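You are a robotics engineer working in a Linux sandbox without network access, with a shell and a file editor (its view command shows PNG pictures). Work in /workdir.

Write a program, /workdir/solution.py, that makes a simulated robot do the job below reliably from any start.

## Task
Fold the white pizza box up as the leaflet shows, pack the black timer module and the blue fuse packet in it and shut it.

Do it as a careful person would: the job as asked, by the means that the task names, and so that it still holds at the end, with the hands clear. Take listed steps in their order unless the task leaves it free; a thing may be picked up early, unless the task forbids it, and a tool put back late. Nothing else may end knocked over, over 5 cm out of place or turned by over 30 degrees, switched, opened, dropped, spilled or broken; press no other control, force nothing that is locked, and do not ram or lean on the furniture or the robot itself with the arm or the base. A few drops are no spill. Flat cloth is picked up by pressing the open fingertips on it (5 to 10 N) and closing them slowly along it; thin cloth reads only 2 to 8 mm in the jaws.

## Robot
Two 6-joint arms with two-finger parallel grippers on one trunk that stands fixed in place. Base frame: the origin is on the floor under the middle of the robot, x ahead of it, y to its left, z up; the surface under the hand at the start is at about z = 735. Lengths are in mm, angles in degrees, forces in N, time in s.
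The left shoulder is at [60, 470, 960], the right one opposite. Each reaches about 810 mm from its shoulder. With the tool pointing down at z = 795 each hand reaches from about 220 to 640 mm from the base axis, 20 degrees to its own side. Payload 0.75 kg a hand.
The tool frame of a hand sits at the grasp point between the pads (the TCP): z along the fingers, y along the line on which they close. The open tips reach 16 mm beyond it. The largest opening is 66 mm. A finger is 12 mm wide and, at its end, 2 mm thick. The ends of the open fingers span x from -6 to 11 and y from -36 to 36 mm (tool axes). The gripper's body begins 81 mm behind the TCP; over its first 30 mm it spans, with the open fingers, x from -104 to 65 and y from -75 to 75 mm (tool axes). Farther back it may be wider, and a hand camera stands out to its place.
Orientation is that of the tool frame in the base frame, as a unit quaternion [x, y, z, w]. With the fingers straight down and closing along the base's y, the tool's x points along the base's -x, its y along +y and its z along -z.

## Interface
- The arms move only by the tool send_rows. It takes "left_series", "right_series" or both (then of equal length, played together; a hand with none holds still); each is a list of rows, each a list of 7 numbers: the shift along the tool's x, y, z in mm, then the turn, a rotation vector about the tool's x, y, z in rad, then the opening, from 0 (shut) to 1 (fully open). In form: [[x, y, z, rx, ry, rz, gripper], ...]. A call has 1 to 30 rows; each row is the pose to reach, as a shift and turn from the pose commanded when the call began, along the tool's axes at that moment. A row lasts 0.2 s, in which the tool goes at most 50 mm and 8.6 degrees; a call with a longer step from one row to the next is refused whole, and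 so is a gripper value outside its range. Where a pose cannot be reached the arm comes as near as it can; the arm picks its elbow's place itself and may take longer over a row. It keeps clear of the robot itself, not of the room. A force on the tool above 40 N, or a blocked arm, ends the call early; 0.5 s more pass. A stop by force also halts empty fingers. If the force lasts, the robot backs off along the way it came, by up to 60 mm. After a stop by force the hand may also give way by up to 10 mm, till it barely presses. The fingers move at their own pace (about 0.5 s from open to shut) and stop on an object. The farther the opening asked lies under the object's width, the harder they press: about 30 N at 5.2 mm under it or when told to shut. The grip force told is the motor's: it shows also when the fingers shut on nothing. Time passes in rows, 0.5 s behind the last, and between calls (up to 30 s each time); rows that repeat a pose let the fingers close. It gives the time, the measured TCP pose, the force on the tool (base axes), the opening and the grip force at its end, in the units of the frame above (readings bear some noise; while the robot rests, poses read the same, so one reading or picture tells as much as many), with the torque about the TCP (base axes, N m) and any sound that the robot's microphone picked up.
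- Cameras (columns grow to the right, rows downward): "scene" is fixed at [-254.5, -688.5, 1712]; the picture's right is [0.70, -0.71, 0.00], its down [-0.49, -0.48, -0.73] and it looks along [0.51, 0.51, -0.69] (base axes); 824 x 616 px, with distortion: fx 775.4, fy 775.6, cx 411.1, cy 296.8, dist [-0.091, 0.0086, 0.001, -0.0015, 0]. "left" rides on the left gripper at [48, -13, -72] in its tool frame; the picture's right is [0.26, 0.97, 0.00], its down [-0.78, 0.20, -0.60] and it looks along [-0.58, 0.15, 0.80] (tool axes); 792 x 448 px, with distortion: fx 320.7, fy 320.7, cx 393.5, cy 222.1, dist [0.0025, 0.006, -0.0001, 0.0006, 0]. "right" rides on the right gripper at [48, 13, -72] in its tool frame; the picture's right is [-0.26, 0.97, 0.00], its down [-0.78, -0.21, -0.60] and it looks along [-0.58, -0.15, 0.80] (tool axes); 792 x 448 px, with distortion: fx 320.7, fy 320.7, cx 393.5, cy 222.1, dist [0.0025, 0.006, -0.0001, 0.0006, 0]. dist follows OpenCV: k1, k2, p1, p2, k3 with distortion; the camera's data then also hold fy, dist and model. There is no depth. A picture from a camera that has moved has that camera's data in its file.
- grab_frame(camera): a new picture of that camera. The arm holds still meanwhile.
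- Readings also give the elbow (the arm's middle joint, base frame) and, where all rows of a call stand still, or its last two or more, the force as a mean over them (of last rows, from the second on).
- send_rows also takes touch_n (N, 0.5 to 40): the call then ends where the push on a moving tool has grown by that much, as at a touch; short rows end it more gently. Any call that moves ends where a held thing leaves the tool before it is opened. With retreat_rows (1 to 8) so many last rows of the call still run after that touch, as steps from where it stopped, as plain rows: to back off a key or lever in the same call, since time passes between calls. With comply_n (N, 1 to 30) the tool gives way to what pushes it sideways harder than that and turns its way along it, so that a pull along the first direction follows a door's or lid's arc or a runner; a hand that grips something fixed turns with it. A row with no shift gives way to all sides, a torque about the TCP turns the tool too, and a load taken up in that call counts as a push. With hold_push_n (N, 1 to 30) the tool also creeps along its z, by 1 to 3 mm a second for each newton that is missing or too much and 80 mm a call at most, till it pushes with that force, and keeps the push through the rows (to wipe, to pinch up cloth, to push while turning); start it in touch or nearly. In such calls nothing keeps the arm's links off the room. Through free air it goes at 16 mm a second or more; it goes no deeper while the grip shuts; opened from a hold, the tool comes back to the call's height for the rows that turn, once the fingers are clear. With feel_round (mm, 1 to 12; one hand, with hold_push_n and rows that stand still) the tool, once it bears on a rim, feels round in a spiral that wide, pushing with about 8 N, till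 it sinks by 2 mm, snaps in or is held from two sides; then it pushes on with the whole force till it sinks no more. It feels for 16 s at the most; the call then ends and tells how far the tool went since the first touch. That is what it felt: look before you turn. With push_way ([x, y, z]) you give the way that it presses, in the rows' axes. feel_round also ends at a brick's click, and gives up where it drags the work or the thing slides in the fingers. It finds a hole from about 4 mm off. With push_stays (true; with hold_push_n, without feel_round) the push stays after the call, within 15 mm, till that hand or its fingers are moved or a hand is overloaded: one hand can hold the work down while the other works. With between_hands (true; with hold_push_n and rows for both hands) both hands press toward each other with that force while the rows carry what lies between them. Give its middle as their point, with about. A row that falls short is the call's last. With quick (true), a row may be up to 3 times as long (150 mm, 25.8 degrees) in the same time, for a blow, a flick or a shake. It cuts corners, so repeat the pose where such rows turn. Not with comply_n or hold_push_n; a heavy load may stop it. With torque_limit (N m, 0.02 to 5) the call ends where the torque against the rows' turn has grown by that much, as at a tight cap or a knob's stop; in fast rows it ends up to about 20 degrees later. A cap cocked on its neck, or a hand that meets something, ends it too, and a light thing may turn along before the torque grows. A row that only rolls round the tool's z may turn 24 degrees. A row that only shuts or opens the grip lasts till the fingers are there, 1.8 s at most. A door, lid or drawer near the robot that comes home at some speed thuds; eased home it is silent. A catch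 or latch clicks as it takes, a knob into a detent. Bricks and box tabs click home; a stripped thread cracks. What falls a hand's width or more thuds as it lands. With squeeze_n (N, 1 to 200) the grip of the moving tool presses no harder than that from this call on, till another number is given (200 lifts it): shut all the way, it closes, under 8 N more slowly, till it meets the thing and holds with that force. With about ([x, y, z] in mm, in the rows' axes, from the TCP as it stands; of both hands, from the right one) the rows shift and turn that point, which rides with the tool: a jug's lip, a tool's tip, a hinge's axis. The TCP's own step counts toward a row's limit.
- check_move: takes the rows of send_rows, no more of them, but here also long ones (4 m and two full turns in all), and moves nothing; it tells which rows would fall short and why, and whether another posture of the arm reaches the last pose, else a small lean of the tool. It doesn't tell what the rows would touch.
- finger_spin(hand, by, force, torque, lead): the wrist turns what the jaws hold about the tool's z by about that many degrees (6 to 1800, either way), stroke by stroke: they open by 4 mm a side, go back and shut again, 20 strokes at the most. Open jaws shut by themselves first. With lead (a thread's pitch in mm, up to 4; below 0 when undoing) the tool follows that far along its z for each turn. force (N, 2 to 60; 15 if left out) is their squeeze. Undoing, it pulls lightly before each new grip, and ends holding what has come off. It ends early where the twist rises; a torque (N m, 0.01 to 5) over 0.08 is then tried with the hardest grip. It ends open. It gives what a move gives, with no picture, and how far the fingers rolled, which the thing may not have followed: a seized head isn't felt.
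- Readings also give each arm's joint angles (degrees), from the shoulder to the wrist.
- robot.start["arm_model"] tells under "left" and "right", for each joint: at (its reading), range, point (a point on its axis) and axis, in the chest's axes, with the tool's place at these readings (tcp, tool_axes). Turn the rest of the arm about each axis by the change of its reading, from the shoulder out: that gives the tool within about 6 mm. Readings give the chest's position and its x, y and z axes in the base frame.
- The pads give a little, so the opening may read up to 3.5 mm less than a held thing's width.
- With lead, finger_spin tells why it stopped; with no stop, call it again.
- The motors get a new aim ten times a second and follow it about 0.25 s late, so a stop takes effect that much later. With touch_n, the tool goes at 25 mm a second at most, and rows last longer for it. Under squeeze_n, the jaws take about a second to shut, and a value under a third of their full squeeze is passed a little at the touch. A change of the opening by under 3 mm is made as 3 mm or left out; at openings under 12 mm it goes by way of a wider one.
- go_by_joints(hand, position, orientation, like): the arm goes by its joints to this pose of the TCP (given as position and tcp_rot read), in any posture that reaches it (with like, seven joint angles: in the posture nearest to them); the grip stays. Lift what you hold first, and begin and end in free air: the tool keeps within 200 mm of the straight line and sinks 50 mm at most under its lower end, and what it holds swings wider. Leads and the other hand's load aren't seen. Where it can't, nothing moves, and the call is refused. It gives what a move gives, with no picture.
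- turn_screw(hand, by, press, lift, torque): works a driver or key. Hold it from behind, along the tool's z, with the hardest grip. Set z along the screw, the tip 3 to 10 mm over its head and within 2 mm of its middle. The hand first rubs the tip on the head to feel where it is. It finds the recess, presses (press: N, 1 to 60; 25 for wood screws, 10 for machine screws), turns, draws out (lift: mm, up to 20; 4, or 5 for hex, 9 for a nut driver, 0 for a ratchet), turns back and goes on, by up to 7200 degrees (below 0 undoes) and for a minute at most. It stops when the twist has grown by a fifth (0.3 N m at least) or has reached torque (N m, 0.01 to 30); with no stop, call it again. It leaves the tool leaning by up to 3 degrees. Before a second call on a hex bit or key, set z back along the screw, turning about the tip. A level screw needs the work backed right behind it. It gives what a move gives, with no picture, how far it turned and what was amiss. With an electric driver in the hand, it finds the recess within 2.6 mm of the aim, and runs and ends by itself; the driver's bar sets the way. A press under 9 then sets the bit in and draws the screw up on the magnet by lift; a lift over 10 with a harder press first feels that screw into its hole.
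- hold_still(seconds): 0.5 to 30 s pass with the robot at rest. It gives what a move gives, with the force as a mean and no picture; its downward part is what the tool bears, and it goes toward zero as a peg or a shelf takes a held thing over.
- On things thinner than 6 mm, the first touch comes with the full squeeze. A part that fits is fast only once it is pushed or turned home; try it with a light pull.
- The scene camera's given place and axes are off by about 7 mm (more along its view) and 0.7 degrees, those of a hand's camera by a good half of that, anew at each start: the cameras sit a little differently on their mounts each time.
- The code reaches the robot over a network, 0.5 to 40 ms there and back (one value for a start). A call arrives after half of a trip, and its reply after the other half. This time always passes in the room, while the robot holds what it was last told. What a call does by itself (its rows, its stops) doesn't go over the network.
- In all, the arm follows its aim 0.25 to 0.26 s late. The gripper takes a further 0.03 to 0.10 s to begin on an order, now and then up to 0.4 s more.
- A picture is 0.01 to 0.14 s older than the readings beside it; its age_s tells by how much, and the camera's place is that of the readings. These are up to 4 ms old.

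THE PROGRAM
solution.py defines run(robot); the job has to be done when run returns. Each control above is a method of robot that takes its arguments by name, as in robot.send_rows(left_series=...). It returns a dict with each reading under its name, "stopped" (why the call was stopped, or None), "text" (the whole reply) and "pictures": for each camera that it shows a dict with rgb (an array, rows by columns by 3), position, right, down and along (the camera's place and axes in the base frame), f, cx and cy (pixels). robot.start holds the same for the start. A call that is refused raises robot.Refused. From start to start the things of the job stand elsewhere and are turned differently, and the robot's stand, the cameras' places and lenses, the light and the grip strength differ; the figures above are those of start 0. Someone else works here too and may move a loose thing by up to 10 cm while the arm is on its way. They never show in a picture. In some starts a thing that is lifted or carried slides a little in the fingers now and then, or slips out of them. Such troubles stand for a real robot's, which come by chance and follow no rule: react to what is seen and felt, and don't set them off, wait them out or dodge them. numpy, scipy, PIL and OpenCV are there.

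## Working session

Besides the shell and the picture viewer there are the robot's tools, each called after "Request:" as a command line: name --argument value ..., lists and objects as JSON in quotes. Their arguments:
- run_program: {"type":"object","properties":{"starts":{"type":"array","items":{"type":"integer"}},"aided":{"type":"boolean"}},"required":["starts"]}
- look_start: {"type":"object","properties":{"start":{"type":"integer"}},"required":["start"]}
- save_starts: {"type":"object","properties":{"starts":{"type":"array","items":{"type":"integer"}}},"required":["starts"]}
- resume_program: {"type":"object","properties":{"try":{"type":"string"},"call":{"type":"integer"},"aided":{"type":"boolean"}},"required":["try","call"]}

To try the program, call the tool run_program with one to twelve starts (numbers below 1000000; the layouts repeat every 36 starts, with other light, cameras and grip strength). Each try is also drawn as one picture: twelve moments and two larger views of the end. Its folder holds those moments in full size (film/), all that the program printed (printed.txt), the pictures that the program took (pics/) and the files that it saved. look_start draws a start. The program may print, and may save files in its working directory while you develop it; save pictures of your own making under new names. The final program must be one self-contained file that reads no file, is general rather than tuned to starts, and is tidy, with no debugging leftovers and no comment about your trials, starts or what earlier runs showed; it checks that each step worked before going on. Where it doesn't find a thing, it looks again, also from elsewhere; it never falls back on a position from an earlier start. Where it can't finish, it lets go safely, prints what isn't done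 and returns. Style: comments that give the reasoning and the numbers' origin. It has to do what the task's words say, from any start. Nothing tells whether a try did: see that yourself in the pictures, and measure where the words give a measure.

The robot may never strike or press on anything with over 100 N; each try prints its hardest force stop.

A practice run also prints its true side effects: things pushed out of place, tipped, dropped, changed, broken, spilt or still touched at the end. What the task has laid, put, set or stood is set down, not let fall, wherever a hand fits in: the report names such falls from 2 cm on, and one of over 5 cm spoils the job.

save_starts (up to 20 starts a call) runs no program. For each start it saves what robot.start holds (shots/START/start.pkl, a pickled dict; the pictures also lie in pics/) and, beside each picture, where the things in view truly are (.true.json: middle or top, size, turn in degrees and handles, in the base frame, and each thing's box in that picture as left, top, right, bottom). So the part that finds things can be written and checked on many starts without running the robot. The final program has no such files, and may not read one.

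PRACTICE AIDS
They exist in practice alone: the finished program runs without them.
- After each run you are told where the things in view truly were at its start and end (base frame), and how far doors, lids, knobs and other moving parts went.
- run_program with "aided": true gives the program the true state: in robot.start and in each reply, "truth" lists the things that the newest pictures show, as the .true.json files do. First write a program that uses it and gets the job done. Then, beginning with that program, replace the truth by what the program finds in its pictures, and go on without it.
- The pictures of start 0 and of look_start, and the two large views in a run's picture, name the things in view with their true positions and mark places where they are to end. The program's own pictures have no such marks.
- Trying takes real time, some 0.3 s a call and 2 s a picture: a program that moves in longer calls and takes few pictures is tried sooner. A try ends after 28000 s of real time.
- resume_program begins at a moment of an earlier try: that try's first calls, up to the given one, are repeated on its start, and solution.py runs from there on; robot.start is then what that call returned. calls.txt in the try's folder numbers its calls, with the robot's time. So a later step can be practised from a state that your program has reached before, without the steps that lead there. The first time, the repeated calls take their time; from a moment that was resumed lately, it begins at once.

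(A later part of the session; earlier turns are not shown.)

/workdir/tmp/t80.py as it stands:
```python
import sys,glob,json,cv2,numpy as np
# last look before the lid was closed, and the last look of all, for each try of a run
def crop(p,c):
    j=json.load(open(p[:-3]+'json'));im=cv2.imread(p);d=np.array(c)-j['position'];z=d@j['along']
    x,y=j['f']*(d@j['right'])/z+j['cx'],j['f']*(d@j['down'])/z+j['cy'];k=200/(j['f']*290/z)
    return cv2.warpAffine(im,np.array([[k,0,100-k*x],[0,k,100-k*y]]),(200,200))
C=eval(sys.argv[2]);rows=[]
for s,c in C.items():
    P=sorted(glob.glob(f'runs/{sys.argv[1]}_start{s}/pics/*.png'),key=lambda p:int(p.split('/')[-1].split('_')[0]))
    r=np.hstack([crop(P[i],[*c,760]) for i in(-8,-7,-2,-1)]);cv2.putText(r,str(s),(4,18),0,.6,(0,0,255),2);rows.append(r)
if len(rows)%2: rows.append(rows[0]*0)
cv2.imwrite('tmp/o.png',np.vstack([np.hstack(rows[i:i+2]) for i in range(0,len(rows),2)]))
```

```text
truly, parts that move: white pizza box left side turns from 90 (shut) to 0 (open) degrees: 0 at the start, 0 to 142.8 on the way, 89.8 at the end; white pizza box left back ear turns from 90 (shut) to 0 (open) degrees: 0 at the start, -19 to 153.1 on the way, 89.5 at the end; white pizza box left front ear turns from 90 (shut) to 0 (open) degrees: -0 at the start, -19.1 to 146.2 on the way, 89.5 at the end; white pizza box back wall turns from 90 (shut) to 0 (open) degrees: -0 at the start, -2.4 to 90.6 on the way, 87.4 at the end; white pizza box front wall turns from 90 (shut) to 0 (open) degrees: -0 at the start, -0 to 91.5 on the way, 89.4 at the end; white pizza box left lid wing turns from 90 (shut) to 0 (open) degrees: 0 at the start, 0 to 169.5 on the way, 100.4 at the end; white pizza box inner wall turns from 90 (shut) to 0 (open) degrees: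 0 at the start, 0 to 120.6 on the way, 98.3 at the end; white pizza box wall top turns from 90 (shut) to 0 (open) degrees: -0 at the start, -0 to 80.8 on the way, 80.6 at the end
Next: lift side-
Next: lift side+
Next: fold side-
Next: fold side+
Next: ear front ear+
Next: ear front ear-
Next: ear back ear-
Next: ear back ear+
Next: tip front
Next: roll front
Next: tip flap
Next: fold flap
Next: tip wing-
Next: tip wing+
Next: fold wing+
Next: fold wing-
Next: raise back
Next: pack timer module
Next: pack fuse packet
Next: shut lid
The box is folded, packed and shut.

start 260: the program ran to its end; ended at 1392 s after 607 calls; force stops 0; side effects: none; picture: runs/072_start260/film.png
truly, at the start (base frame, mm): white pizza box middle [438.0, 47.0, 736.0], turned -2.0 degrees; black timer module middle [412.0, -228.0, 752.0], turned 80.0 degrees; white pizza box inside top [438.0, 49.0, 738.0], turned -2.0 degrees; blue fuse packet middle [490.0, -242.0, 752.0], turned 80.0 degrees; small goods board middle [456.0, -236.0, 739.0], turned 80.0 degrees; white pizza box inner wall middle [432.0, -86.0, 736.0], turned to 0.0 degrees (shut 90.0, open 0.0); white pizza box wall top middle [433.0, -61.0, 736.0], turned to -0.0 degrees (shut 90.0, open 0.0); white pizza box left side middle [324.0, 52.0, 736.0], turned to 0.0 degrees (shut 90.0, open 0.0); white pizza box left back ear middle [328.0, 134.0, 736.0], turned to 0.0 degrees (shut 90.0, open 0.0); white pizza box left front ear middle [321.0, -34.0, 736.0], turned to -0.0 degrees (shut 90.0, open 0.0); white pizza box front wall middle [434.0, -36.0, 736.0], turned to -0.0 degrees (shut 90.0, open 0.0); yellow towel middle [659.0, -387.0, 759.0], its own corners [[677.0, -303.0, 738.0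], [733.0, -393.0, 740.0], [691.0, -537.0, 748.0], [682.0, -322.0, 775.0]], 24% lying open; white pizza box left lid wing middle [342.0, 215.0, 736.0], turned to 0.0 degrees (shut 90.0, open 0.0); white pizza box back wall middle [441.0, 130.0, 736.0], turned to -0.0 degrees (shut 90.0, open 0.0); white pizza box right front ear middle [547.0, -43.0, 736.0], turned to -0.0 degrees (shut 90.0, open 0.0); white pizza box lid middle [444.0, 208.0, 736.0], turned to -0.0 degrees (shut 90.0, open 0.0)
truly, at the end (base frame, mm): white pizza box middle [405.0, -58.0, 736.0], turned -19.0 degrees; white pizza box inside top [406.0, -57.0, 738.0], turned -19.0 degrees; white pizza box wall top middle [386.0, -114.0, 780.0], turned to 88.8 degrees (shut 90.0, open 0.0); white pizza box front wall middle [385.0, -117.0, 758.0], turned to 89.3 degrees (shut 90.0, open 0.0); white pizza box lid middle [407.0, -52.0, 776.0], turned to 96.0 degrees (shut 90.0, open 0.0); white pizza box inner wall middle [387.0, -110.0, 759.0], turned to 90.2 degrees (shut 90.0, open 0.0); white pizza box lid flap middle [389.0, -106.0, 756.0], turned to 83.5 degrees (shut 90.0, open 0.0); white pizza box left lid wing middle [327.0, -25.0, 760.0], turned to 98.5 degrees (shut 90.0, open 0.0); white pizza box left side middle [319.0, -28.0, 758.0], turned to 89.7 degrees (shut 90.0, open 0.0); white pizza box right lid wing middle [488.0, -81.0, 760.0], turned to 94.6 degrees (shut 90.0, open 0.0); white pizza box right side middle [492.0, -88.0, 758.0], turned to 89.7 degrees (shut 90.0, open 0.0); white pizza box back wall middle [426.0, 1.0, 758.0], turned to 87.4 degrees (shut 90.0, open 0.0); white pizza box left back ear middle [361.0, 19.0, 758.0], turned to 89.6 degrees (shut 90.0, open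 0.0); small goods board middle [455.0, -229.0, 739.0], turned 76.0 degrees; yellow towel middle [659.0, -387.0, 759.0], its own corners [[677.0, -303.0, 738.0], [733.0, -393.0, 740.0], [691.0, -537.0, 748.0], [682.0, -322.0, 775.0]], 24% lying open
truly, parts that move: white pizza box inner wall turns from 90 (shut) to 0 (open) degrees: 0 at the start, 0 to 110 on the way, 90.2 at the end; white pizza box wall top turns from 90 (shut) to 0 (open) degrees: -0 at the start, -0 to 92.8 on the way, 88.8 at the end; white pizza box left side turns from 90 (shut) to 0 (open) degrees: 0 at the start, 0 to 139.9 on the way, 89.7 at the end; white pizza box left back ear turns from 90 (shut) to 0 (open) degrees: 0 at the start, -11.9 to 153.8 on the way, 89.6 at the end; white pizza box left front ear turns from 90 (shut) to 0 (open) degrees: -0 at the start, -11.9 to 145.6 on the way, 89.5 at the end; white pizza box front wall turns from 90 (shut) to 0 (open) degrees: -0 at the start, -1.9 to 91 on the way, 89.3 at the end; white pizza box left lid wing turns from 90 (shut) to 0 (open) degrees: 0 at the start, 0 to 167 on the way, 98.5 at the end; white pizza box back wall turns from 90 (shut) to 0 (open) degrees: -0 at the start, -4 to 90.6 on the way, 87.4 at the end
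Next: lift side-
Next: lift side+
Next: fold side-
Next: fold side+
Next: ear front ear+
Next: ear front ear-
Next: ear back ear-
Next: ear back ear+
Next: tip front
Next: roll front
Next: tip flap
Next: fold flap
Next: tip wing-
Next: tip wing+
Next: fold wing+
Next: fold wing-
Next: raise back
Next: pack timer module
Next: pack fuse packet
Next: shut lid
The box is folded, packed and shut.

start 263: the program ran to its end; ended at 1328 s after 599 calls; force stops 0; side effects: none; picture: runs/072_start263/film.png
truly, at the start (base frame, mm): white pizza box middle [392.0, 81.0, 736.0], turned -24.0 degrees; black timer module middle [382.0, -258.0, 752.0], turned 34.0 degrees; white pizza box inside top [393.0, 83.0, 738.0], turned -24.0 degrees; blue fuse packet middle [427.0, -324.0, 752.0], turned 34.0 degrees; small goods board middle [407.0, -295.0, 739.0], turned 34.0 degrees; white pizza box left side middle [289.0, 128.0, 736.0], turned to 0.0 degrees (shut 90.0, open 0.0); white pizza box left front ear middle [254.0, 50.0, 736.0], turned to -0.0 degrees (shut 90.0, open 0.0); white pizza box left back ear middle [323.0, 203.0, 736.0], turned to 0.0 degrees (shut 90.0, open 0.0); white pizza box front wall middle [358.0, 5.0, 736.0], turned to -0.0 degrees (shut 90.0, open 0.0); yellow towel middle [609.0, -437.0, 759.0], its own corners [[627.0, -353.0, 738.0], [683.0, -443.0, 740.0], [641.0, -587.0, 748.0], [632.0, -372.0, 775.0]], 24% lying open; white pizza box wall top middle [348.0, -18.0, 736.0], turned to -0.0 degrees (shut 90.0, open 0.0); white pizza box right front ear middle [460.0, -43.0, 736.0], turned to -0.0 degrees (shut 90.0, open 0.0); white pizza box inner wall middle [338.0, -40.0, 736.0], turned to 0.0 degrees (shut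 90.0, open 0.0); white pizza box back wall middle [426.0, 157.0, 736.0], turned to -0.0 degrees (shut 90.0, open 0.0); white pizza box left lid wing middle [366.0, 273.0, 736.0], turned to 0.0 degrees (shut 90.0, open 0.0); white pizza box lid middle [458.0, 228.0, 736.0], turned to -0.0 degrees (shut 90.0, open 0.0)
truly, at the end (base frame, mm): white pizza box middle [342.0, 12.0, 736.0], turned 159.0 degrees; white pizza box inside top [342.0, 11.0, 738.0], turned 159.0 degrees; white pizza box wall top middle [363.0, 67.0, 780.0], turned to 79.9 degrees (shut 90.0, open 0.0); white pizza box inner wall middle [362.0, 63.0, 760.0], turned to 99.0 degrees (shut 90.0, open 0.0); white pizza box lid middle [340.0, 6.0, 776.0], turned to 95.9 degrees (shut 90.0, open 0.0); white pizza box front wall middle [364.0, 70.0, 758.0], turned to 89.4 degrees (shut 90.0, open 0.0); white pizza box back wall middle [321.0, -46.0, 758.0], turned to 87.4 degrees (shut 90.0, open 0.0); white pizza box right lid wing middle [259.0, 38.0, 760.0], turned to 89.3 degrees (shut 90.0, open 0.0); white pizza box right side middle [257.0, 44.0, 758.0], turned to 89.7 degrees (shut 90.0, open 0.0); white pizza box lid flap middle [360.0, 59.0, 756.0], turned to 83.6 degrees (shut 90.0, open 0.0); white pizza box right back ear middle [259.0, -19.0, 758.0], turned to 89.4 degrees (shut 90.0, open 0.0); white pizza box left lid wing middle [420.0, -22.0, 760.0], turned to 98.7 degrees (shut 90.0, open 0.0); white pizza box left side middle [428.0, -20.0, 758.0], turned to 89.8 degrees (shut 90.0, open 0.0); small goods board middle [408.0, -295.0, 739.0], turned 34.0 degrees
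truly, parts that move: white pizza box left side turns from 90 (shut) to 0 (open) degrees: 0 at the start, 0 to 141.3 on the way, 89.8 at the end; white pizza box left front ear turns from 90 (shut) to 0 (open) degrees: -0 at the start, -14.6 to 146.5 on the way, 89.5 at the end; white pizza box left back ear turns from 90 (shut) to 0 (open) degrees: 0 at the start, -14.6 to 152.5 on the way, 89.7 at the end; white pizza box front wall turns from 90 (shut) to 0 (open) degrees: -0 at the start, -0.2 to 91.5 on the way, 89.4 at the end; white pizza box wall top turns from 90 (shut) to 0 (open) degrees: -0 at the start, -0 to 80 on the way, 79.9 at the end; white pizza box right front ear turns from 90 (shut) to 0 (open) degrees: -0 at the start, -13.4 to 145.4 on the way, 89.5 at the end; white pizza box inner wall turns from 90 (shut) to 0 (open) degrees: 0 at the start, 0 to 118.2 on the way, 99 at the end; white pizza box back wall turns from 90 (shut) to 0 (open) degrees: -0 at the start, -1 to 90.6 on the way, 87.4 at the end
Next: lift side-
Next: lift side+
Next: fold side-
Next: fold side+
Next: ear front ear+
Next: ear front ear-
Next: ear back ear-
Next: ear back ear+
Next: tip front
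Next: roll front
Next: tip flap
Next: fold flap
Next: tip wing-
Next: tip wing+
Next: fold wing+
Next: fold wing-
Next: raise back
Next: pack timer module
Next: pack fuse packet
Next: shut lid
That went wrong: the box was not seen
The box is folded, packed and shut.

start 266: the program ran to its end; ended at 1306 s after 597 calls; force stops 1, the hardest at 42 N; side effects: none; picture: runs/072_start266/film.png
truly, at the start (base frame, mm): white pizza box middle [445.0, 81.0, 736.0], turned 12.0 degrees; black timer module middle [373.0, -335.0, 752.0], turned 169.0 degrees; white pizza box inside top [444.0, 82.0, 738.0], turned 12.0 degrees; blue fuse packet middle [387.0, -257.0, 752.0], turned 169.0 degrees; small goods board middle [381.0, -291.0, 739.0], turned 169.0 degrees; white pizza box left side middle [334.0, 58.0, 736.0], turned to 0.0 degrees (shut 90.0, open 0.0); white pizza box left front ear middle [351.0, -26.0, 736.0], turned to -0.0 degrees (shut 90.0, open 0.0); white pizza box front wall middle [461.0, -1.0, 736.0], turned to -0.0 degrees (shut 90.0, open 0.0); white pizza box left back ear middle [317.0, 139.0, 736.0], turned to 0.0 degrees (shut 90.0, open 0.0); white pizza box wall top middle [467.0, -25.0, 736.0], turned to -0.0 degrees (shut 90.0, open 0.0); white pizza box inner wall middle [472.0, -49.0, 736.0], turned to 0.0 degrees (shut 90.0, open 0.0); white pizza box back wall middle [428.0, 162.0, 736.0], turned to -0.0 degrees (shut 90.0, open 0.0); white pizza box left lid wing middle [310.0, 220.0, 736.0], turned to 0.0 degrees (shut 90.0, open 0.0); white pizza box right side middle [555.0, 104.0, 736.0], turned to 0.0 degrees (shut 90.0, open 0.0); white pizza box right front ear middle [573.0, 20.0, 736.0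], turned to -0.0 degrees (shut 90.0, open 0.0); white pizza box lid middle [412.0, 239.0, 736.0], turned to -0.0 degrees (shut 90.0, open 0.0)
truly, at the end (base frame, mm): white pizza box middle [363.0, -37.0, 736.0], turned 0.0 degrees; white pizza box inside top [363.0, -35.0, 738.0], turned 0.0 degrees; white pizza box wall top middle [363.0, -95.0, 780.0], turned to 85.2 degrees (shut 90.0, open 0.0); white pizza box lid middle [363.0, -30.0, 777.0], turned to 95.4 degrees (shut 90.0, open 0.0); white pizza box front wall middle [363.0, -99.0, 758.0], turned to 89.3 degrees (shut 90.0, open 0.0); white pizza box inner wall middle [363.0, -91.0, 759.0], turned to 93.8 degrees (shut 90.0, open 0.0); white pizza box lid flap middle [363.0, -87.0, 757.0], turned to 84.1 degrees (shut 90.0, open 0.0); white pizza box left lid wing middle [277.0, -32.0, 761.0], turned to 95.5 degrees (shut 90.0, open 0.0); white pizza box left side middle [272.0, -37.0, 758.0], turned to 91.1 degrees (shut 90.0, open 0.0); white pizza box right lid wing middle [448.0, -31.0, 761.0], turned to 98.0 degrees (shut 90.0, open 0.0); white pizza box right side middle [454.0, -37.0, 758.0], turned to 89.7 degrees (shut 90.0, open 0.0); white pizza box back wall middle [363.0, 26.0, 758.0], turned to 87.3 degrees (shut 90.0, open 0.0); small goods board middle [381.0, -291.0, 739.0], turned 169.0 degrees
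truly, parts that move: white pizza box left side turns from 90 (shut) to 0 (open) degrees: 0 at the start, 0 to 137.8 on the way, 91.1 at the end; white pizza box left front ear turns from 90 (shut) to 0 (open) degrees: -0 at the start, -7.7 to 146.2 on the way, 89.6 at the end; white pizza box front wall turns from 90 (shut) to 0 (open) degrees: -0 at the start, -0.1 to 91.3 on the way, 89.3 at the end; white pizza box left back ear turns from 90 (shut) to 0 (open) degrees: 0 at the start, -7.7 to 152.5 on the way, 89.5 at the end; white pizza box wall top turns from 90 (shut) to 0 (open) degrees: -0 at the start, -0.1 to 85.3 on the way, 85.2 at the end; white pizza box inner wall turns from 90 (shut) to 0 (open) degrees: 0 at the start, -0.2 to 109.9 on the way, 93.8 at the end; white pizza box back wall turns from 90 (shut) to 0 (open) degrees: -0 at the start, -2.6 to 90.6 on the way, 87.3 at the end; white pizza box left lid wing turns from 90 (shut) to 0 (open) degrees: 0 at the start, 0 to 162.7 on the way, 95.5 at the end
That went wrong: stopped in row 3 (left hand): the force on the tool passed its limit at 42 N (the readings are from after the stop); the commanded pose is now the measured one
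Next: lift side-
Next: lift side-
Next: lift side+
Next: fold side-
Next: fold side+
Next: ear front ear+
Next: ear front ear-
Next: ear back ear-
Next: ear back ear+
Next: tip front
Next: roll front
Next: tip flap
Next: fold flap
Next: tip wing-
Next: tip wing+
Next: fold wing+
Next: fold wing-
Next: raise back
Next: pack timer module
Next: pack fuse packet
That went wrong: the fuse packet is no longer where it was
Next: pack fuse packet
Next: shut lid
The box is folded, packed and shut.

start 269: the program ran to its end; ended at 1576 s after 718 calls; force stops 0; side effects: none; picture: runs/072_start269/film.png
truly, at the start (base frame, mm): white pizza box middle [475.0, 30.0, 736.0], turned -2.0 degrees; black timer module middle [545.0, -227.0, 752.0], turned -19.0 degrees; white pizza box inside top [475.0, 32.0, 738.0], turned -2.0 degrees; blue fuse packet middle [519.0, -303.0, 752.0], turned -19.0 degrees; small goods board middle [531.0, -270.0, 739.0], turned -19.0 degrees; white pizza box left side middle [362.0, 33.0, 736.0], turned to 0.0 degrees (shut 90.0, open 0.0); white pizza box left back ear middle [365.0, 116.0, 736.0], turned to 0.0 degrees (shut 90.0, open 0.0); white pizza box inner wall middle [472.0, -102.0, 736.0], turned to 0.0 degrees (shut 90.0, open 0.0); white pizza box wall top middle [472.0, -78.0, 736.0], turned to -0.0 degrees (shut 90.0, open 0.0); white pizza box left front ear middle [360.0, -52.0, 736.0], turned to -0.0 degrees (shut 90.0, open 0.0); white pizza box left lid wing middle [377.0, 197.0, 736.0], turned to 0.0 degrees (shut 90.0, open 0.0); white pizza box front wall middle [473.0, -53.0, 736.0], turned to -0.0 degrees (shut 90.0, open 0.0); white pizza box back wall middle [478.0, 114.0, 736.0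], turned to -0.0 degrees (shut 90.0, open 0.0); white pizza box lid middle [480.0, 191.0, 736.0], turned to -0.0 degrees (shut 90.0, open 0.0); white pizza box right front ear middle [586.0, -58.0, 736.0], turned to -0.0 degrees (shut 90.0, open 0.0); white pizza box lid flap middle [482.0, 265.0, 736.0], turned to 0.0 degrees (shut 90.0, open 0.0)
truly, at the end (base frame, mm): white pizza box inside top [443.0, -15.0, 738.0], turned -9.0 degrees; white pizza box wall top middle [433.0, -74.0, 780.0], turned to 80.8 degrees (shut 90.0, open 0.0); white pizza box front wall middle [432.0, -77.0, 758.0], turned to 89.4 degrees (shut 90.0, open 0.0); white pizza box inner wall middle [433.0, -70.0, 759.0], turned to 98.1 degrees (shut 90.0, open 0.0); white pizza box lid middle [443.0, -9.0, 776.0], turned to 95.8 degrees (shut 90.0, open 0.0); white pizza box lid flap middle [434.0, -66.0, 756.0], turned to 83.7 degrees (shut 90.0, open 0.0); white pizza box back wall middle [453.0, 45.0, 758.0], turned to 87.3 degrees (shut 90.0, open 0.0); white pizza box left lid wing middle [360.0, 3.0, 761.0], turned to 98.4 degrees (shut 90.0, open 0.0); white pizza box left side middle [352.0, -1.0, 758.0], turned to 90.2 degrees (shut 90.0, open 0.0); white pizza box right lid wing middle [528.0, -25.0, 761.0], turned to 94.0 degrees (shut 90.0, open 0.0); white pizza box right side middle [533.0, -31.0, 758.0], turned to 90.0 degrees (shut 90.0, open 0.0); small goods board middle [530.0, -271.0, 739.0], turned -18.0 degrees
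truly, parts that move: white pizza box left side turns from 90 (shut) to 0 (open) degrees: 0 at the start, 0 to 138.5 on the way, 90.2 at the end; white pizza box left back ear turns from 90 (shut) to 0 (open) degrees: 0 at the start, -9.4 to 153.7 on the way, 89.4 at the end; white pizza box inner wall turns from 90 (shut) to 0 (open) degrees: 0 at the start, 0 to 121 on the way, 98.1 at the end; white pizza box wall top turns from 90 (shut) to 0 (open) degrees: -0 at the start, -0 to 81.1 on the way, 80.8 at the end; white pizza box left front ear turns from 90 (shut) to 0 (open) degrees: -0 at the start, -9.4 to 146.8 on the way, 89.6 at the end; white pizza box left lid wing turns from 90 (shut) to 0 (open) degrees: 0 at the start, 0 to 166.9 on the way, 98.4 at the end; white pizza box front wall turns from 90 (shut) to 0 (open) degrees: -0 at the start, -2.2 to 92.1 on the way, 89.4 at the end; white pizza box back wall turns from 90 (shut) to 0 (open) degrees: -0 at the start, -2.8 to 90.6 on the way, 87.3 at the end
Next: lift side-
Next: lift side+
Next: fold side-
Next: fold side+
Next: ear front ear+
Next: ear front ear-
Next: ear back ear-
Next: ear back ear+
Next: tip front
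Next: roll front
Next: tip flap
Next: fold flap
Next: tip wing-
Next: tip wing+
Next: fold wing+
Next: fold wing-
Next: ear back ear-
Next: raise back
Next: pack timer module
Next: pack fuse packet
Next: shut lid
The box is folded, packed and shut.

start 272: the program ran to its end; ended at 1434 s after 635 calls; force stops 0; side effects: none; picture: runs/072_start272/film.png
truly, at the start (base frame, mm): white pizza box middle [474.0, -34.0, 736.0], turned 16.0 degrees; black timer module middle [369.0, -241.0, 752.0], turned 18.0 degrees; white pizza box inside top [473.0, -32.0, 738.0], turned 16.0 degrees; blue fuse packet middle [394.0, -317.0, 752.0], turned 18.0 degrees; small goods board middle [383.0, -284.0, 739.0], turned 18.0 degrees; white pizza box left back ear middle [343.0, 16.0, 736.0], turned to 0.0 degrees (shut 90.0, open 0.0); white pizza box left lid wing middle [331.0, 97.0, 736.0], turned to 0.0 degrees (shut 90.0, open 0.0); white pizza box back wall middle [451.0, 47.0, 736.0], turned to -0.0 degrees (shut 90.0, open 0.0); white pizza box lid middle [430.0, 122.0, 736.0], turned to -0.0 degrees (shut 90.0, open 0.0); white pizza box left side middle [365.0, -64.0, 736.0], turned to 0.0 degrees (shut 90.0, open 0.0); yellow towel middle [609.0, -437.0, 759.0], its own corners [[627.0, -353.0, 738.0], [683.0, -443.0, 740.0], [641.0, -587.0, 748.0], [632.0, -372.0, 775.0]], 24% lying open; white pizza box lid flap middle [411.0, 193.0, 736.0], turned to 0.0 degrees (shut 90.0, open 0.0); white pizza box inner wall middle [509.0, -161.0, 736.0], turned to 0.0 degrees (shut 90.0, open 0.0); white pizza box left front ear middle [388.0, -146.0, 736.0], turned to -0.0 degrees (shut 90.0, open 0.0); white pizza box right lid wing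 middle [529.0, 152.0, 736.0], turned to 0.0 degrees (shut 90.0, open 0.0); white pizza box wall top middle [503.0, -138.0, 736.0], turned to -0.0 degrees (shut 90.0, open 0.0)
truly, at the end (base frame, mm): white pizza box middle [338.0, 17.0, 736.0], turned 162.0 degrees; white pizza box inside top [337.0, 16.0, 738.0], turned 162.0 degrees; white pizza box wall top middle [356.0, 73.0, 780.0], turned to 81.9 degrees (shut 90.0, open 0.0); white pizza box lid middle [336.0, 11.0, 777.0], turned to 95.3 degrees (shut 90.0, open 0.0); white pizza box inner wall middle [355.0, 69.0, 759.0], turned to 97.0 degrees (shut 90.0, open 0.0); white pizza box front wall middle [357.0, 76.0, 758.0], turned to 89.4 degrees (shut 90.0, open 0.0); white pizza box back wall middle [318.0, -42.0, 758.0], turned to 87.3 degrees (shut 90.0, open 0.0); white pizza box lid flap middle [353.0, 65.0, 757.0], turned to 84.3 degrees (shut 90.0, open 0.0); white pizza box right lid wing middle [254.0, 39.0, 761.0], turned to 92.5 degrees (shut 90.0, open 0.0); white pizza box right side middle [251.0, 45.0, 758.0], turned to 90.6 degrees (shut 90.0, open 0.0); white pizza box right back ear middle [256.0, -18.0, 758.0], turned to 89.4 degrees (shut 90.0, open 0.0); white pizza box left lid wing middle [417.0, -14.0, 761.0], turned to 96.6 degrees (shut 90.0, open 0.0); white pizza box left side middle [425.0, -11.0, 758.0], turned to 89.8 degrees (shut 90.0, open 0.0); small goods board middle [365.0, -285.0, 739.0], turned 27.0 degrees
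truly, parts that move: white pizza box left back ear turns from 90 (shut) to 0 (open) degrees: 0 at the start, -10.2 to 152.8 on the way, 89.3 at the end; white pizza box left lid wing turns from 90 (shut) to 0 (open) degrees: 0 at the start, 0 to 164 on the way, 96.6 at the end; white pizza box back wall turns from 90 (shut) to 0 (open) degrees: -0 at the start, -2.2 to 90.6 on the way, 87.3 at the end; white pizza box lid turns from 90 (shut) to 0 (open) degrees: -0 at the start, -0.3 to 95.3 on the way, 95.3 at the end; white pizza box left side turns from 90 (shut) to 0 (open) degrees: 0 at the start, 0 to 138.9 on the way, 89.8 at the end; white pizza box lid flap turns from 90 (shut) to 0 (open) degrees: 0 at the start, -0.1 to 104.2 on the way, 84.3 at the end; white pizza box inner wall turns from 90 (shut) to 0 (open) degrees: 0 at the start, 0 to 115.2 on the way, 97 at the end; white pizza box left front ear turns from 90 (shut) to 0 (open) degrees: -0 at the start, -10.2 to 146.5 on the way, 89.5 at the end
Next: lift side-
Next: lift side+
Next: fold side-
Next: fold side+
Next: ear front ear+
Next: ear front ear-
Next: ear back ear-
Next: ear back ear+
Next: tip front
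Next: roll front
Next: tip flap
Next: fold flap
Next: tip wing-
Next: tip wing+
Next: fold wing+
Next: fold wing-
Next: raise back
Next: pack timer module
Next: pack fuse packet
Next: shut lid
The box is folded, packed and shut.

start 275: the program ran to its end; ended at 1542 s after 663 calls; force stops 0; side effects: none; picture: runs/072_start275/film.png
truly, at the start (base frame, mm): white pizza box middle [312.0, 29.0, 736.0], turned -6.0 degrees; black timer module middle [283.0, -278.0, 752.0], turned 109.0 degrees; white pizza box inside top [312.0, 31.0, 738.0], turned -6.0 degrees; blue fuse packet middle [359.0, -251.0, 752.0], turned 109.0 degrees; white pizza box back wall middle [320.0, 112.0, 736.0], turned to -0.0 degrees (shut 90.0, open 0.0); white pizza box right side middle [424.0, 17.0, 736.0], turned to 0.0 degrees (shut 90.0, open 0.0); white pizza box right back ear middle [433.0, 100.0, 736.0], turned to 0.0 degrees (shut 90.0, open 0.0); white pizza box front wall middle [303.0, -54.0, 736.0], turned to -0.0 degrees (shut 90.0, open 0.0); white pizza box right front ear middle [416.0, -68.0, 736.0], turned to -0.0 degrees (shut 90.0, open 0.0); white pizza box wall top middle [301.0, -79.0, 736.0], turned to -0.0 degrees (shut 90.0, open 0.0); yellow towel middle [559.0, -387.0, 759.0], its own corners [[577.0, -303.0, 738.0], [633.0, -393.0, 740.0], [591.0, -537.0, 748.0], [582.0, -322.0, 775.0]], 24% lying open; white pizza box lid middle [328.0, 189.0, 736.0], turned to -0.0 degrees (shut 90.0, open 0.0); white pizza box left side middle [199.0, 40.0, 736.0], turned to -0.0 degrees (shut 90.0, open 0.0); white pizza box right lid wing middle [431.0, 181.0, 736.0], turned to 0.0 degrees (shut 90.0, open 0.0); white pizza box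 inner wall middle [298.0, -103.0, 736.0], turned to 0.0 degrees (shut 90.0, open 0.0); white pizza box left back ear middle [208.0, 122.0, 736.0], turned to 0.0 degrees (shut 90.0, open 0.0)
truly, at the end (base frame, mm): white pizza box middle [396.0, -40.0, 736.0], turned 29.0 degrees; white pizza box inside top [395.0, -39.0, 738.0], turned 29.0 degrees; white pizza box wall top middle [424.0, -91.0, 780.0], turned to 81.4 degrees (shut 90.0, open 0.0); white pizza box left front ear middle [367.0, -122.0, 758.0], turned to 89.5 degrees (shut 90.0, open 0.0); white pizza box left lid wing middle [319.0, -77.0, 761.0], turned to 97.1 degrees (shut 90.0, open 0.0); white pizza box left side middle [315.0, -84.0, 758.0], turned to 89.7 degrees (shut 90.0, open 0.0); white pizza box lid middle [392.0, -34.0, 776.0], turned to 95.9 degrees (shut 90.0, open 0.0); white pizza box inner wall middle [422.0, -88.0, 759.0], turned to 97.5 degrees (shut 90.0, open 0.0); white pizza box front wall middle [426.0, -94.0, 758.0], turned to 89.4 degrees (shut 90.0, open 0.0); white pizza box lid flap middle [420.0, -84.0, 756.0], turned to 83.7 degrees (shut 90.0, open 0.0); white pizza box left back ear middle [309.0, -21.0, 758.0], turned to 89.6 degrees (shut 90.0, open 0.0); white pizza box back wall middle [365.0, 15.0, 758.0], turned to 87.4 degrees (shut 90.0, open 0.0); white pizza box right front ear middle [480.0, -60.0, 758.0], turned to 89.5 degrees (shut 90.0, open 0.0); small goods board middle [326.0, -263.0, 739.0], turned 109.0 degrees; white pizza box right lid wing middle [470.0, 7.0, 760.0], turned to 89.0 degrees (shut 90.0, open 0.0); white pizza box right side middle [476.0, 4.0, 758.0], turned to 89.7 degrees (shut 90.0, open 0.0)
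truly, parts that move: white pizza box back wall turns from 90 (shut) to 0 (open) degrees: -0 at the start, -1.5 to 90.7 on the way, 87.4 at the end; white pizza box right side turns from 90 (shut) to 0 (open) degrees: 0 at the start, 0 to 138.8 on the way, 89.7 at the end; white pizza box right back ear turns from 90 (shut) to 0 (open) degrees: 0 at the start, -10 to 151.9 on the way, 89.6 at the end; white pizza box front wall turns from 90 (shut) to 0 (open) degrees: -0 at the start, -0.1 to 91.9 on the way, 89.4 at the end; white pizza box right front ear turns from 90 (shut) to 0 (open) degrees: -0 at the start, -10 to 145.7 on the way, 89.5 at the end; white pizza box wall top turns from 90 (shut) to 0 (open) degrees: -0 at the start, -0 to 81.6 on the way, 81.4 at the end; white pizza box lid turns from 90 (shut) to 0 (open) degrees: -0 at the start, -0.1 to 95.9 on the way, 95.9 at the end; white pizza box left side turns from 90 (shut) to 0 (open) degrees: -0 at the start, -0 to 139.9 on the way, 89.7 at the end
Next: lift side-
Next: lift side-
Next: lift side+
Next: fold side-
Next: fold side+
Next: ear front ear+
Next: ear front ear-
Next: ear back ear-
Next: ear back ear+
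Next: tip front
Next: roll front
Next: tip flap
Next: fold flap
Next: tip wing-
Next: tip wing+
Next: fold wing+
Next: fold wing-
Next: raise back
Next: pack timer module
Next: pack fuse packet
Next: shut lid
The box is folded, packed and shut.

start 278: the program ran to its end; ended at 1327 s after 612 calls; force stops 0; side effects: none; picture: runs/072_start278/film.png
truly, at the start (base frame, mm): white pizza box middle [444.0, 46.0, 736.0], turned 22.0 degrees; black timer module middle [426.0, -235.0, 752.0], turned -100.0 degrees; white pizza box inside top [444.0, 48.0, 738.0], turned 22.0 degrees; blue fuse packet middle [347.0, -221.0, 752.0], turned -100.0 degrees; white pizza box back wall middle [413.0, 123.0, 736.0], turned to -0.0 degrees (shut 90.0, open 0.0); white pizza box lid middle [383.0, 196.0, 736.0], turned to -0.0 degrees (shut 90.0, open 0.0); white pizza box left back ear middle [308.0, 80.0, 736.0], turned to 0.0 degrees (shut 90.0, open 0.0); white pizza box left side middle [340.0, 3.0, 736.0], turned to 0.0 degrees (shut 90.0, open 0.0); white pizza box left lid wing middle [287.0, 159.0, 736.0], turned to 0.0 degrees (shut 90.0, open 0.0); white pizza box right back ear middle [517.0, 166.0, 736.0], turned to 0.0 degrees (shut 90.0, open 0.0); white pizza box right side middle [549.0, 89.0, 736.0], turned to 0.0 degrees (shut 90.0, open 0.0); white pizza box right lid wing middle [477.0, 237.0, 736.0], turned to 0.0 degrees (shut 90.0, open 0.0); white pizza box front wall middle [476.0, -31.0, 736.0], turned to -0.0 degrees (shut 90.0, open 0.0); white pizza box lid flap middle [355.0, 264.0, 736.0], turned to 0.0 degrees (shut 90.0, open 0.0); white pizza box wall top middle [485.0, -54.0, 736.0], turned to -0.0 degrees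 (shut 90.0, open 0.0); white pizza box left front ear middle [372.0, -76.0, 736.0], turned to -0.0 degrees (shut 90.0, open 0.0)
truly, at the end (base frame, mm): white pizza box middle [361.0, -33.0, 736.0], turned 0.0 degrees; white pizza box inside top [361.0, -32.0, 738.0], turned 0.0 degrees; white pizza box wall top middle [361.0, -92.0, 780.0], turned to 82.7 degrees (shut 90.0, open 0.0); white pizza box lid middle [361.0, -26.0, 776.0], turned to 96.0 degrees (shut 90.0, open 0.0); white pizza box inner wall middle [361.0, -88.0, 759.0], turned to 96.3 degrees (shut 90.0, open 0.0); white pizza box front wall middle [361.0, -95.0, 758.0], turned to 89.4 degrees (shut 90.0, open 0.0); white pizza box lid flap middle [361.0, -84.0, 756.0], turned to 83.5 degrees (shut 90.0, open 0.0); white pizza box left lid wing middle [275.0, -28.0, 760.0], turned to 96.2 degrees (shut 90.0, open 0.0); white pizza box left side middle [269.0, -33.0, 758.0], turned to 89.7 degrees (shut 90.0, open 0.0); white pizza box right lid wing middle [446.0, -28.0, 760.0], turned to 96.7 degrees (shut 90.0, open 0.0); white pizza box right side middle [452.0, -33.0, 758.0], turned to 90.0 degrees (shut 90.0, open 0.0); small goods board middle [381.0, -227.0, 739.0], turned -100.0 degrees; white pizza box back wall middle [361.0, 29.0, 758.0], turned to 87.3 degrees (shut 90.0, open 0.0)
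truly, parts that move: white pizza box back wall turns from 90 (shut) to 0 (open) degrees: -0 at the start, -1.7 to 90.6 on the way, 87.3 at the end; white pizza box lid turns from 90 (shut) to 0 (open) degrees: -0 at the start, -0.1 to 96 on the way, 96 at the end; white pizza box left back ear turns from 90 (shut) to 0 (open) degrees: 0 at the start, -19.2 to 152.1 on the way, 89.3 at the end; white pizza box left side turns from 90 (shut) to 0 (open) degrees: 0 at the start, 0 to 142.8 on the way, 89.7 at the end; white pizza box left lid wing turns from 90 (shut) to 0 (open) degrees: 0 at the start, 0 to 163.1 on the way, 96.2 at the end; white pizza box right back ear turns from 90 (shut) to 0 (open) degrees: 0 at the start, -8.4 to 151.3 on the way, 89.4 at the end; white pizza box right side turns from 90 (shut) to 0 (open) degrees: 0 at the start, 0 to 138.1 on the way, 90 at the end; white pizza box right lid wing turns from 90 (shut) to 0 (open) degrees: 0 at the start, 0 to 163.8 on the way, 96.7 at the end
Next: lift side-
Next: lift side+
Next: fold side-
Next: fold side+
Next: ear front ear+
Next: ear front ear-
Next: ear back ear-
Next: ear back ear+
Next: tip front
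Next: roll front
Next: tip flap
That went wrong: stopped in row 7 (left hand): the held thing left the tool; the commanded pose is now the measured one
Next: tip flap
Next: fold flap
Next: tip wing-
Next: tip wing+
Next: fold wing+
Next: fold wing-
Next: raise back
Next: pack timer module
That went wrong: stopped in row 8 (right hand): the held thing left the tool; the commanded pose is now the measured one
Next: pack timer module
Next: pack fuse packet
Next: shut lid
The box is folded, packed and shut.

start 281: the program ran to its end; ended at 2261 s after 951 calls; force stops 0; side effects: ship box lid is still touched; picture: runs/072_start281/film.png
truly, at the start (base frame, mm): white pizza box middle [463.0, 22.0, 736.0], turned -4.0 degrees; black timer module middle [440.0, -312.0, 752.0], turned 148.0 degrees; white pizza box inside top [463.0, 23.0, 738.0], turned -4.0 degrees; blue fuse packet middle [483.0, -244.0, 752.0], turned 148.0 degrees; white pizza box left side middle [350.0, 29.0, 736.0], turned to -0.0 degrees (shut 90.0, open 0.0); white pizza box left back ear middle [355.0, 111.0, 736.0], turned to 0.0 degrees (shut 90.0, open 0.0); white pizza box left front ear middle [345.0, -56.0, 736.0], turned to -0.0 degrees (shut 90.0, open 0.0); white pizza box back wall middle [468.0, 105.0, 736.0], turned to -0.0 degrees (shut 90.0, open 0.0); white pizza box left lid wing middle [370.0, 192.0, 736.0], turned to 0.0 degrees (shut 90.0, open 0.0); white pizza box front wall middle [458.0, -61.0, 736.0], turned to -0.0 degrees (shut 90.0, open 0.0); white pizza box wall top middle [456.0, -86.0, 736.0], turned to -0.0 degrees (shut 90.0, open 0.0); white pizza box lid middle [473.0, 183.0, 736.0], turned to -0.0 degrees (shut 90.0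, open 0.0); white pizza box inner wall middle [455.0, -111.0, 736.0], turned to 0.0 degrees (shut 90.0, open 0.0); white pizza box right side middle [576.0, 15.0, 736.0], turned to 0.0 degrees (shut 90.0, open 0.0); white pizza box right back ear middle [581.0, 97.0, 736.0], turned to 0.0 degrees (shut 90.0, open 0.0); white pizza box lid flap middle [477.0, 256.0, 736.0], turned to 0.0 degrees (shut 90.0, open 0.0)
truly, at the end (base frame, mm): white pizza box middle [189.0, 44.0, 145.0], turned -166.0 degrees; white pizza box inside top [187.0, 45.0, 145.0], turned -166.0 degrees; small goods board middle [456.0, -283.0, 739.0], turned 153.0 degrees
truly, parts that move: white pizza box left side turns from 90 (shut) to 0 (open) degrees: -0 at the start, -0 to 138.7 on the way, 88.8 at the end; white pizza box left back ear turns from 90 (shut) to 0 (open) degrees: 0 at the start, -9.6 to 153.1 on the way, 89.3 at the end; white pizza box left front ear turns from 90 (shut) to 0 (open) degrees: -0 at the start, -9.6 to 146.3 on the way, 89.5 at the end; white pizza box back wall turns from 90 (shut) to 0 (open) degrees: -0 at the start, -3.6 to 90.7 on the way, 86.8 at the end; white pizza box left lid wing turns from 90 (shut) to 0 (open) degrees: 0 at the start, 0 to 167.5 on the way, 95 at the end; white pizza box front wall turns from 90 (shut) to 0 (open) degrees: -0 at the start, -5.6 to 91.1 on the way, 89.3 at the end; white pizza box wall top turns from 90 (shut) to 0 (open) degrees: -0 at the start, -0 to 87.2 on the way, 86.5 at the end; white pizza box lid turns from 90 (shut) to 0 (open) degrees: -0 at the start, -0.1 to 96.1 on the way, 90.3 at the end
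Next: lift side-
Next: lift side+
Next: fold side-
Next: fold side+
Next: ear front ear+
Next: ear front ear-
Next: ear back ear-
Next: ear back ear+
Next: tip front
Next: roll front
Next: tip flap
Next: fold flap
Next: tip wing-
Next: tip wing+
Next: fold wing+
Next: fold wing-
Next: ear back ear+
Next: raise back
Next: pack timer module
Next: pack fuse packet
That went wrong: row 1 (row 1: the arm can't take that pose from this posture; short by 0.0 mm and 3.0 degrees)
Next: pack fuse packet
Next: shut lid
Next: shut lid
Next: shut lid
That went wrong: there is no card between the fingers
That went wrong: the box was not seen
That went wrong: the box is no longer where it was
That went wrong: the box was not seen
That went wrong: the box was not seen
That went wrong: there is no card between the fingers
That went wrong: the box was not seen
That went wrong: the box was not seen
That went wrong: the box was not seen
That went wrong: the box was not seen
That went wrong: the box was not seen
That went wrong: the box was not seen
That went wrong: the box was not seen
That went wrong: the box was not seen
That went wrong: the box was not seen
Stopped, since the box was not found again. Not done: shut lid.

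start 284: the program ran to its end; ended at 1180 s after 530 calls; force stops 0; side effects: none; picture: runs/072_start284/film.png
truly, at the start (base frame, mm): white pizza box middle [398.0, 32.0, 736.0], turned 19.0 degrees; black timer module middle [391.0, -266.0, 752.0], turned 103.0 degrees; white pizza box inside top [397.0, 33.0, 738.0], turned 19.0 degrees; blue fuse packet middle [469.0, -247.0, 752.0], turned 103.0 degrees; small goods board middle [435.0, -255.0, 739.0], turned 103.0 degrees; white pizza box left back ear middle [264.0, 73.0, 736.0], turned to 0.0 degrees (shut 90.0, open 0.0); white pizza box left side middle [291.0, -5.0, 736.0], turned to 0.0 degrees (shut 90.0, open 0.0); white pizza box left lid wing middle [247.0, 153.0, 736.0], turned to 0.0 degrees (shut 90.0, open 0.0); white pizza box back wall middle [370.0, 110.0, 736.0], turned to -0.0 degrees (shut 90.0, open 0.0); white pizza box lid middle [345.0, 184.0, 736.0], turned to -0.0 degrees (shut 90.0, open 0.0); white pizza box left front ear middle [319.0, -86.0, 736.0], turned to -0.0 degrees (shut 90.0, open 0.0); yellow towel middle [609.0, -437.0, 759.0], its own corners [[627.0, -353.0, 738.0], [683.0, -443.0, 740.0], [641.0, -587.0, 748.0], [632.0, -372.0, 775.0]], 24% lying open; white pizza box lid flap middle [321.0, 254.0, 736.0], turned to 0.0 degrees (shut 90.0, open 0.0); white pizza box front wall middle [425.0, -47.0, 736.0], turned to -0.0 degrees (shut 90.0, open 0.0); white pizza box right back ear middle [477.0, 147.0, 736.0], turned to 0.0 degrees (shut 90.0, open 0.0); white pizza box wall top middle [433.0, -70.0, 736.0], turned to -0.0 degrees (shut 90.0, open 0.0)
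truly, at the end (base frame, mm): white pizza box inside top [389.0, -37.0, 738.0], turned -1.0 degrees; white pizza box wall top middle [388.0, -98.0, 780.0], turned to 80.9 degrees (shut 90.0, open 0.0); white pizza box lid middle [389.0, -32.0, 776.0], turned to 96.0 degrees (shut 90.0, open 0.0); white pizza box inner wall middle [388.0, -94.0, 759.0], turned to 98.0 degrees (shut 90.0, open 0.0); white pizza box front wall middle [388.0, -101.0, 758.0], turned to 89.4 degrees (shut 90.0, open 0.0); white pizza box lid flap middle [388.0, -89.0, 756.0], turned to 83.5 degrees (shut 90.0, open 0.0); white pizza box left lid wing middle [305.0, -32.0, 761.0], turned to 100.8 degrees (shut 90.0, open 0.0); white pizza box left side middle [297.0, -38.0, 758.0], turned to 90.9 degrees (shut 90.0, open 0.0); white pizza box right lid wing middle [474.0, -35.0, 760.0], turned to 97.4 degrees (shut 90.0, open 0.0); white pizza box right side middle [480.0, -41.0, 758.0], turned to 89.7 degrees (shut 90.0, open 0.0); white pizza box back wall middle [390.0, 23.0, 758.0], turned to 87.3 degrees (shut 90.0, open 0.0); small goods board middle [435.0, -255.0, 739.0], turned 103.0 degrees; box leaflet middle [754.0, -38.0, 868.0], turned -102.0 degrees
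truly, parts that move: white pizza box left back ear turns from 90 (shut) to 0 (open) degrees: 0 at the start, -12.2 to 152.8 on the way, 89.4 at the end; white pizza box left side turns from 90 (shut) to 0 (open) degrees: 0 at the start, 0 to 140.2 on the way, 90.9 at the end; white pizza box left lid wing turns from 90 (shut) to 0 (open) degrees: 0 at the start, -0.1 to 172 on the way, 100.8 at the end; white pizza box back wall turns from 90 (shut) to 0 (open) degrees: -0 at the start, -2.3 to 90.6 on the way, 87.3 at the end; white pizza box lid turns from 90 (shut) to 0 (open) degrees: -0 at the start, -0.1 to 96 on the way, 96 at the end; white pizza box left front ear turns from 90 (shut) to 0 (open) degrees: -0 at the start, -12.2 to 145.8 on the way, 89.6 at the end; white pizza box lid flap turns from 90 (shut) to 0 (open) degrees: 0 at the start, -0.1 to 101 on the way, 83.5 at the end; white pizza box front wall turns from 90 (shut) to 0 (open) degrees: -0 at the start, -0.1 to 91.9 on the way, 89.4 at the end
Next: lift side-
Next: lift side+
Next: fold side-
Next: fold side+
Next: ear front ear+
Next: ear front ear-
Next: ear back ear-
Next: ear back ear+
Next: tip front
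Next: roll front
Next: tip flap
Next: fold flap
Next: tip wing-
Next: tip wing+
Next: fold wing+
Next: fold wing-
Next: raise back
Next: pack timer module
Next: pack fuse packet
Next: shut lid
The box is folded, packed and shut.
```

```bash
cd /workdir && python3 tmp/t80.py 072 "{226:(367,-17),254:(366,-23),257:(365,-8),260:(405,-58),263:(342,12),266:(363,-37),269:(443,-15),272:(338,17),275:(396,-40),278:(361,-33),284:(389,-37)}" && cp tmp/o.png tmp/ends072.png; grep -n grab runs/072_start281/calls.txt | awk '{printf "%s:%s ",$1,$2}' | tail -c 2600; echo; ls runs/072_start281/pics/*.png | sed 's/.*\///' | sort -n | tail -100 | tr '\n' ' '; cat tmp/t81.py
```

```text
83:656.7 293:293:679.2 294:294:679.2 296:296:688.8 298:298:690.6 321:321:746.1 322:322:746.2 324:324:753.7 332:332:767.5 333:333:767.6 335:335:771.1 341:341:786.5 342:342:786.5 344:344:793.0 351:351:809.4 352:352:809.5 355:355:821.4 357:357:823.2 369:369:845.9 370:370:846.0 373:373:855.1 375:375:856.9 382:382:884.7 383:383:884.8 385:385:892.9 395:395:915.1 396:396:915.2 399:399:923.6 407:407:945.6 408:408:945.7 410:410:950.3 412:412:952.1 421:421:972.7 422:422:972.7 425:425:983.0 432:432:1000.5 433:433:1000.6 435:435:1004.2 437:437:1006.1 449:449:1027.4 450:450:1027.5 452:452:1034.6 461:461:1049.1 462:462:1049.2 464:464:1052.4 473:473:1070.2 474:474:1070.2 476:476:1076.0 485:485:1092.4 486:486:1092.4 488:488:1098.0 495:495:1115.3 496:496:1115.3 499:499:1123.8 506:506:1140.7 507:507:1140.8 510:510:1149.1 512:512:1150.9 519:519:1179.5 520:520:1179.6 522:522:1186.0 524:524:1187.8 533:533:1217.1 534:534:1217.2 537:537:1230.8 545:545:1251.4 546:546:1251.5 549:549:1259.9 557:557:1277.9 558:558:1277.9 560:560:1287.6 569:569:1305.2 570:570:1305.2 573:573:1313.7 580:580:1332.9 581:581:1333.0 584:584:1345.0 591:591:1364.2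 592:592:1364.3 595:595:1372.7 602:602:1389.4 603:603:1389.5 606:606:1397.9 616:616:1416.9 617:617:1417.0 619:619:1423.2 621:621:1425.1 631:631:1453.3 632:632:1453.4 634:634:1462.6 642:642:1478.6 643:643:1478.6 646:646:1489.7 648:648:1491.5 657:657:1524.4 658:658:1524.5 661:661:1538.2 663:663:1542.8 667:667:1546.0 674:674:1558.7 685:685:1572.5 687:687:1577.2 688:688:1577.2 690:690:1580.6 698:698:1597.1 699:699:1597.2 701:701:1603.3 710:710:1619.8 711:711:1619.9 714:714:1628.4 716:716:1633.3 718:718:1634.9 724:724:1645.3 739:739:1666.5 740:740:1666.6 743:743:1675.8 745:745:1682.5 746:746:1682.5 748:748:1688.1 754:754:1705.1 755:755:1705.2 757:757:1719.5 759:759:1721.3 788:788:1778.0 789:789:1778.1 791:791:1787.7 793:793:1789.6 818:818:1838.9 819:819:1838.9 821:821:1862.0 823:823:1863.8 848:848:1913.3 849:849:1913.3 851:851:1920.5 858:858:1939.9 859:859:1940.0 862:862:1948.8 869:869:1968.8 870:870:1968.9 873:873:1977.7 880:880:1997.2 881:881:1997.3 884:884:2012.9 891:891:2032.7 892:892:2032.8 895:895:2044.9 903:903:2060.8 904:904:2060.8 906:906:2078.5 907:907:2078.6 909:909:2090.1 912:912:2096.9 913:913:2096.9 915:915:2111.6 916:916:2111.7 918:918:2128.5 919:919:2128.6 921:921:2138.5 926:926:2150.6 927:927:2150.6 929:929:2165.9 930:930:2165.9 932:932:2181.1 933:933:2181.2 935:935:2192.7 936:936:2192.8 938:938:2207.4 939:939:2207.5 941:941:2218.9 942:942:2218.9 944:944:2233.7 945:945:2233.8 947:947:2247.6 948:948:2247.6 950:950:2260.6 951:951:2260.6 
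642_left.png 650_left.png 651_right.png 654_left.png 661_left.png 662_right.png 665_left.png 675_left.png 676_right.png 678_right.png 680_left.png 691_left.png 692_right.png 694_right.png 702_left.png 703_right.png 706_right.png 708_left.png 718_left.png 719_right.png 722_right.png 724_right.png 728_right.png 735_right.png 746_right.png 748_left.png 749_right.png 751_right.png 760_left.png 761_right.png 763_left.png 772_left.png 773_right.png 776_right.png 778_right.png 780_right.png 786_right.png 801_left.png 802_right.png 806_right.png 808_left.png 809_right.png 811_left.png 817_left.png 818_right.png 820_right.png 822_left.png 852_left.png 853_right.png 855_right.png 857_left.png 882_left.png 883_right.png 886_right.png 888_left.png 913_left.png 914_right.png 916_left.png 923_left.png 924_right.png 927_left.png 935_left.png 936_right.png 939_left.png 946_left.png 947_right.png 950_left.png 957_left.png 958_right.png 961_left.png 969_left.png 970_right.png 973_left.png 974_right.png 976_right.png 979_left.png 980_right.png 982_left.png 983_right.png 985_left.png 986_right.png 988_right.png 993_left.png 994_right.png 996_left.png 997_right.png 999_left.png 1000_right.png 1003_left.png 1004_right.png 1006_left.png 1007_right.png 1009_left.png 1010_right.png 1012_left.png 1013_right.png 1015_left.png 1016_right.png 1018_left.png 1019_right.png import sys,json,cv2,numpy as np,os
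# t81.py RUN_startN x,y  n1 n2 ... : crops around the box of the look pairs (n = second picture's number)
def crop(p,c,S=330,span=400):
    j=json.load(open(p[:-3]+'json'));im=cv2.imread(p);d=np.array(c)-j['position'];z=d@j['along']
    x,y=j['f']*(d@j['right'])/z+j['cx'],j['f']*(d@j['down'])/z+j['cy'];k=S/(j['f']*span/z)
    r=cv2.warpAffine(im,np.array([[k,0,S/2-k*x],[0,k,S/2-k*y]]),(S,S));cv2.putText(r,os.path.basename(p),(4,18),0,.5,(0,0,255),1);return r
d='runs/'+sys.argv[1]+'/pics/';c=[*eval(sys.argv[2]),760]
T=[]
for n in sys.argv[3:]:
    for m in (int(n)-1,int(n)):
        for cam in('left','right','scene'):
            p=f'{d}{m:03d}_{cam}.png'
            if os.path.exists(p): T.append(crop(p,c))
while len(T)%4: T.append(T[0]*0)
cv2.imwrite('tmp/o.png',np.vstack([np.hstack(T[i:i+4]) for i in range(0,len(T),4)]))
```

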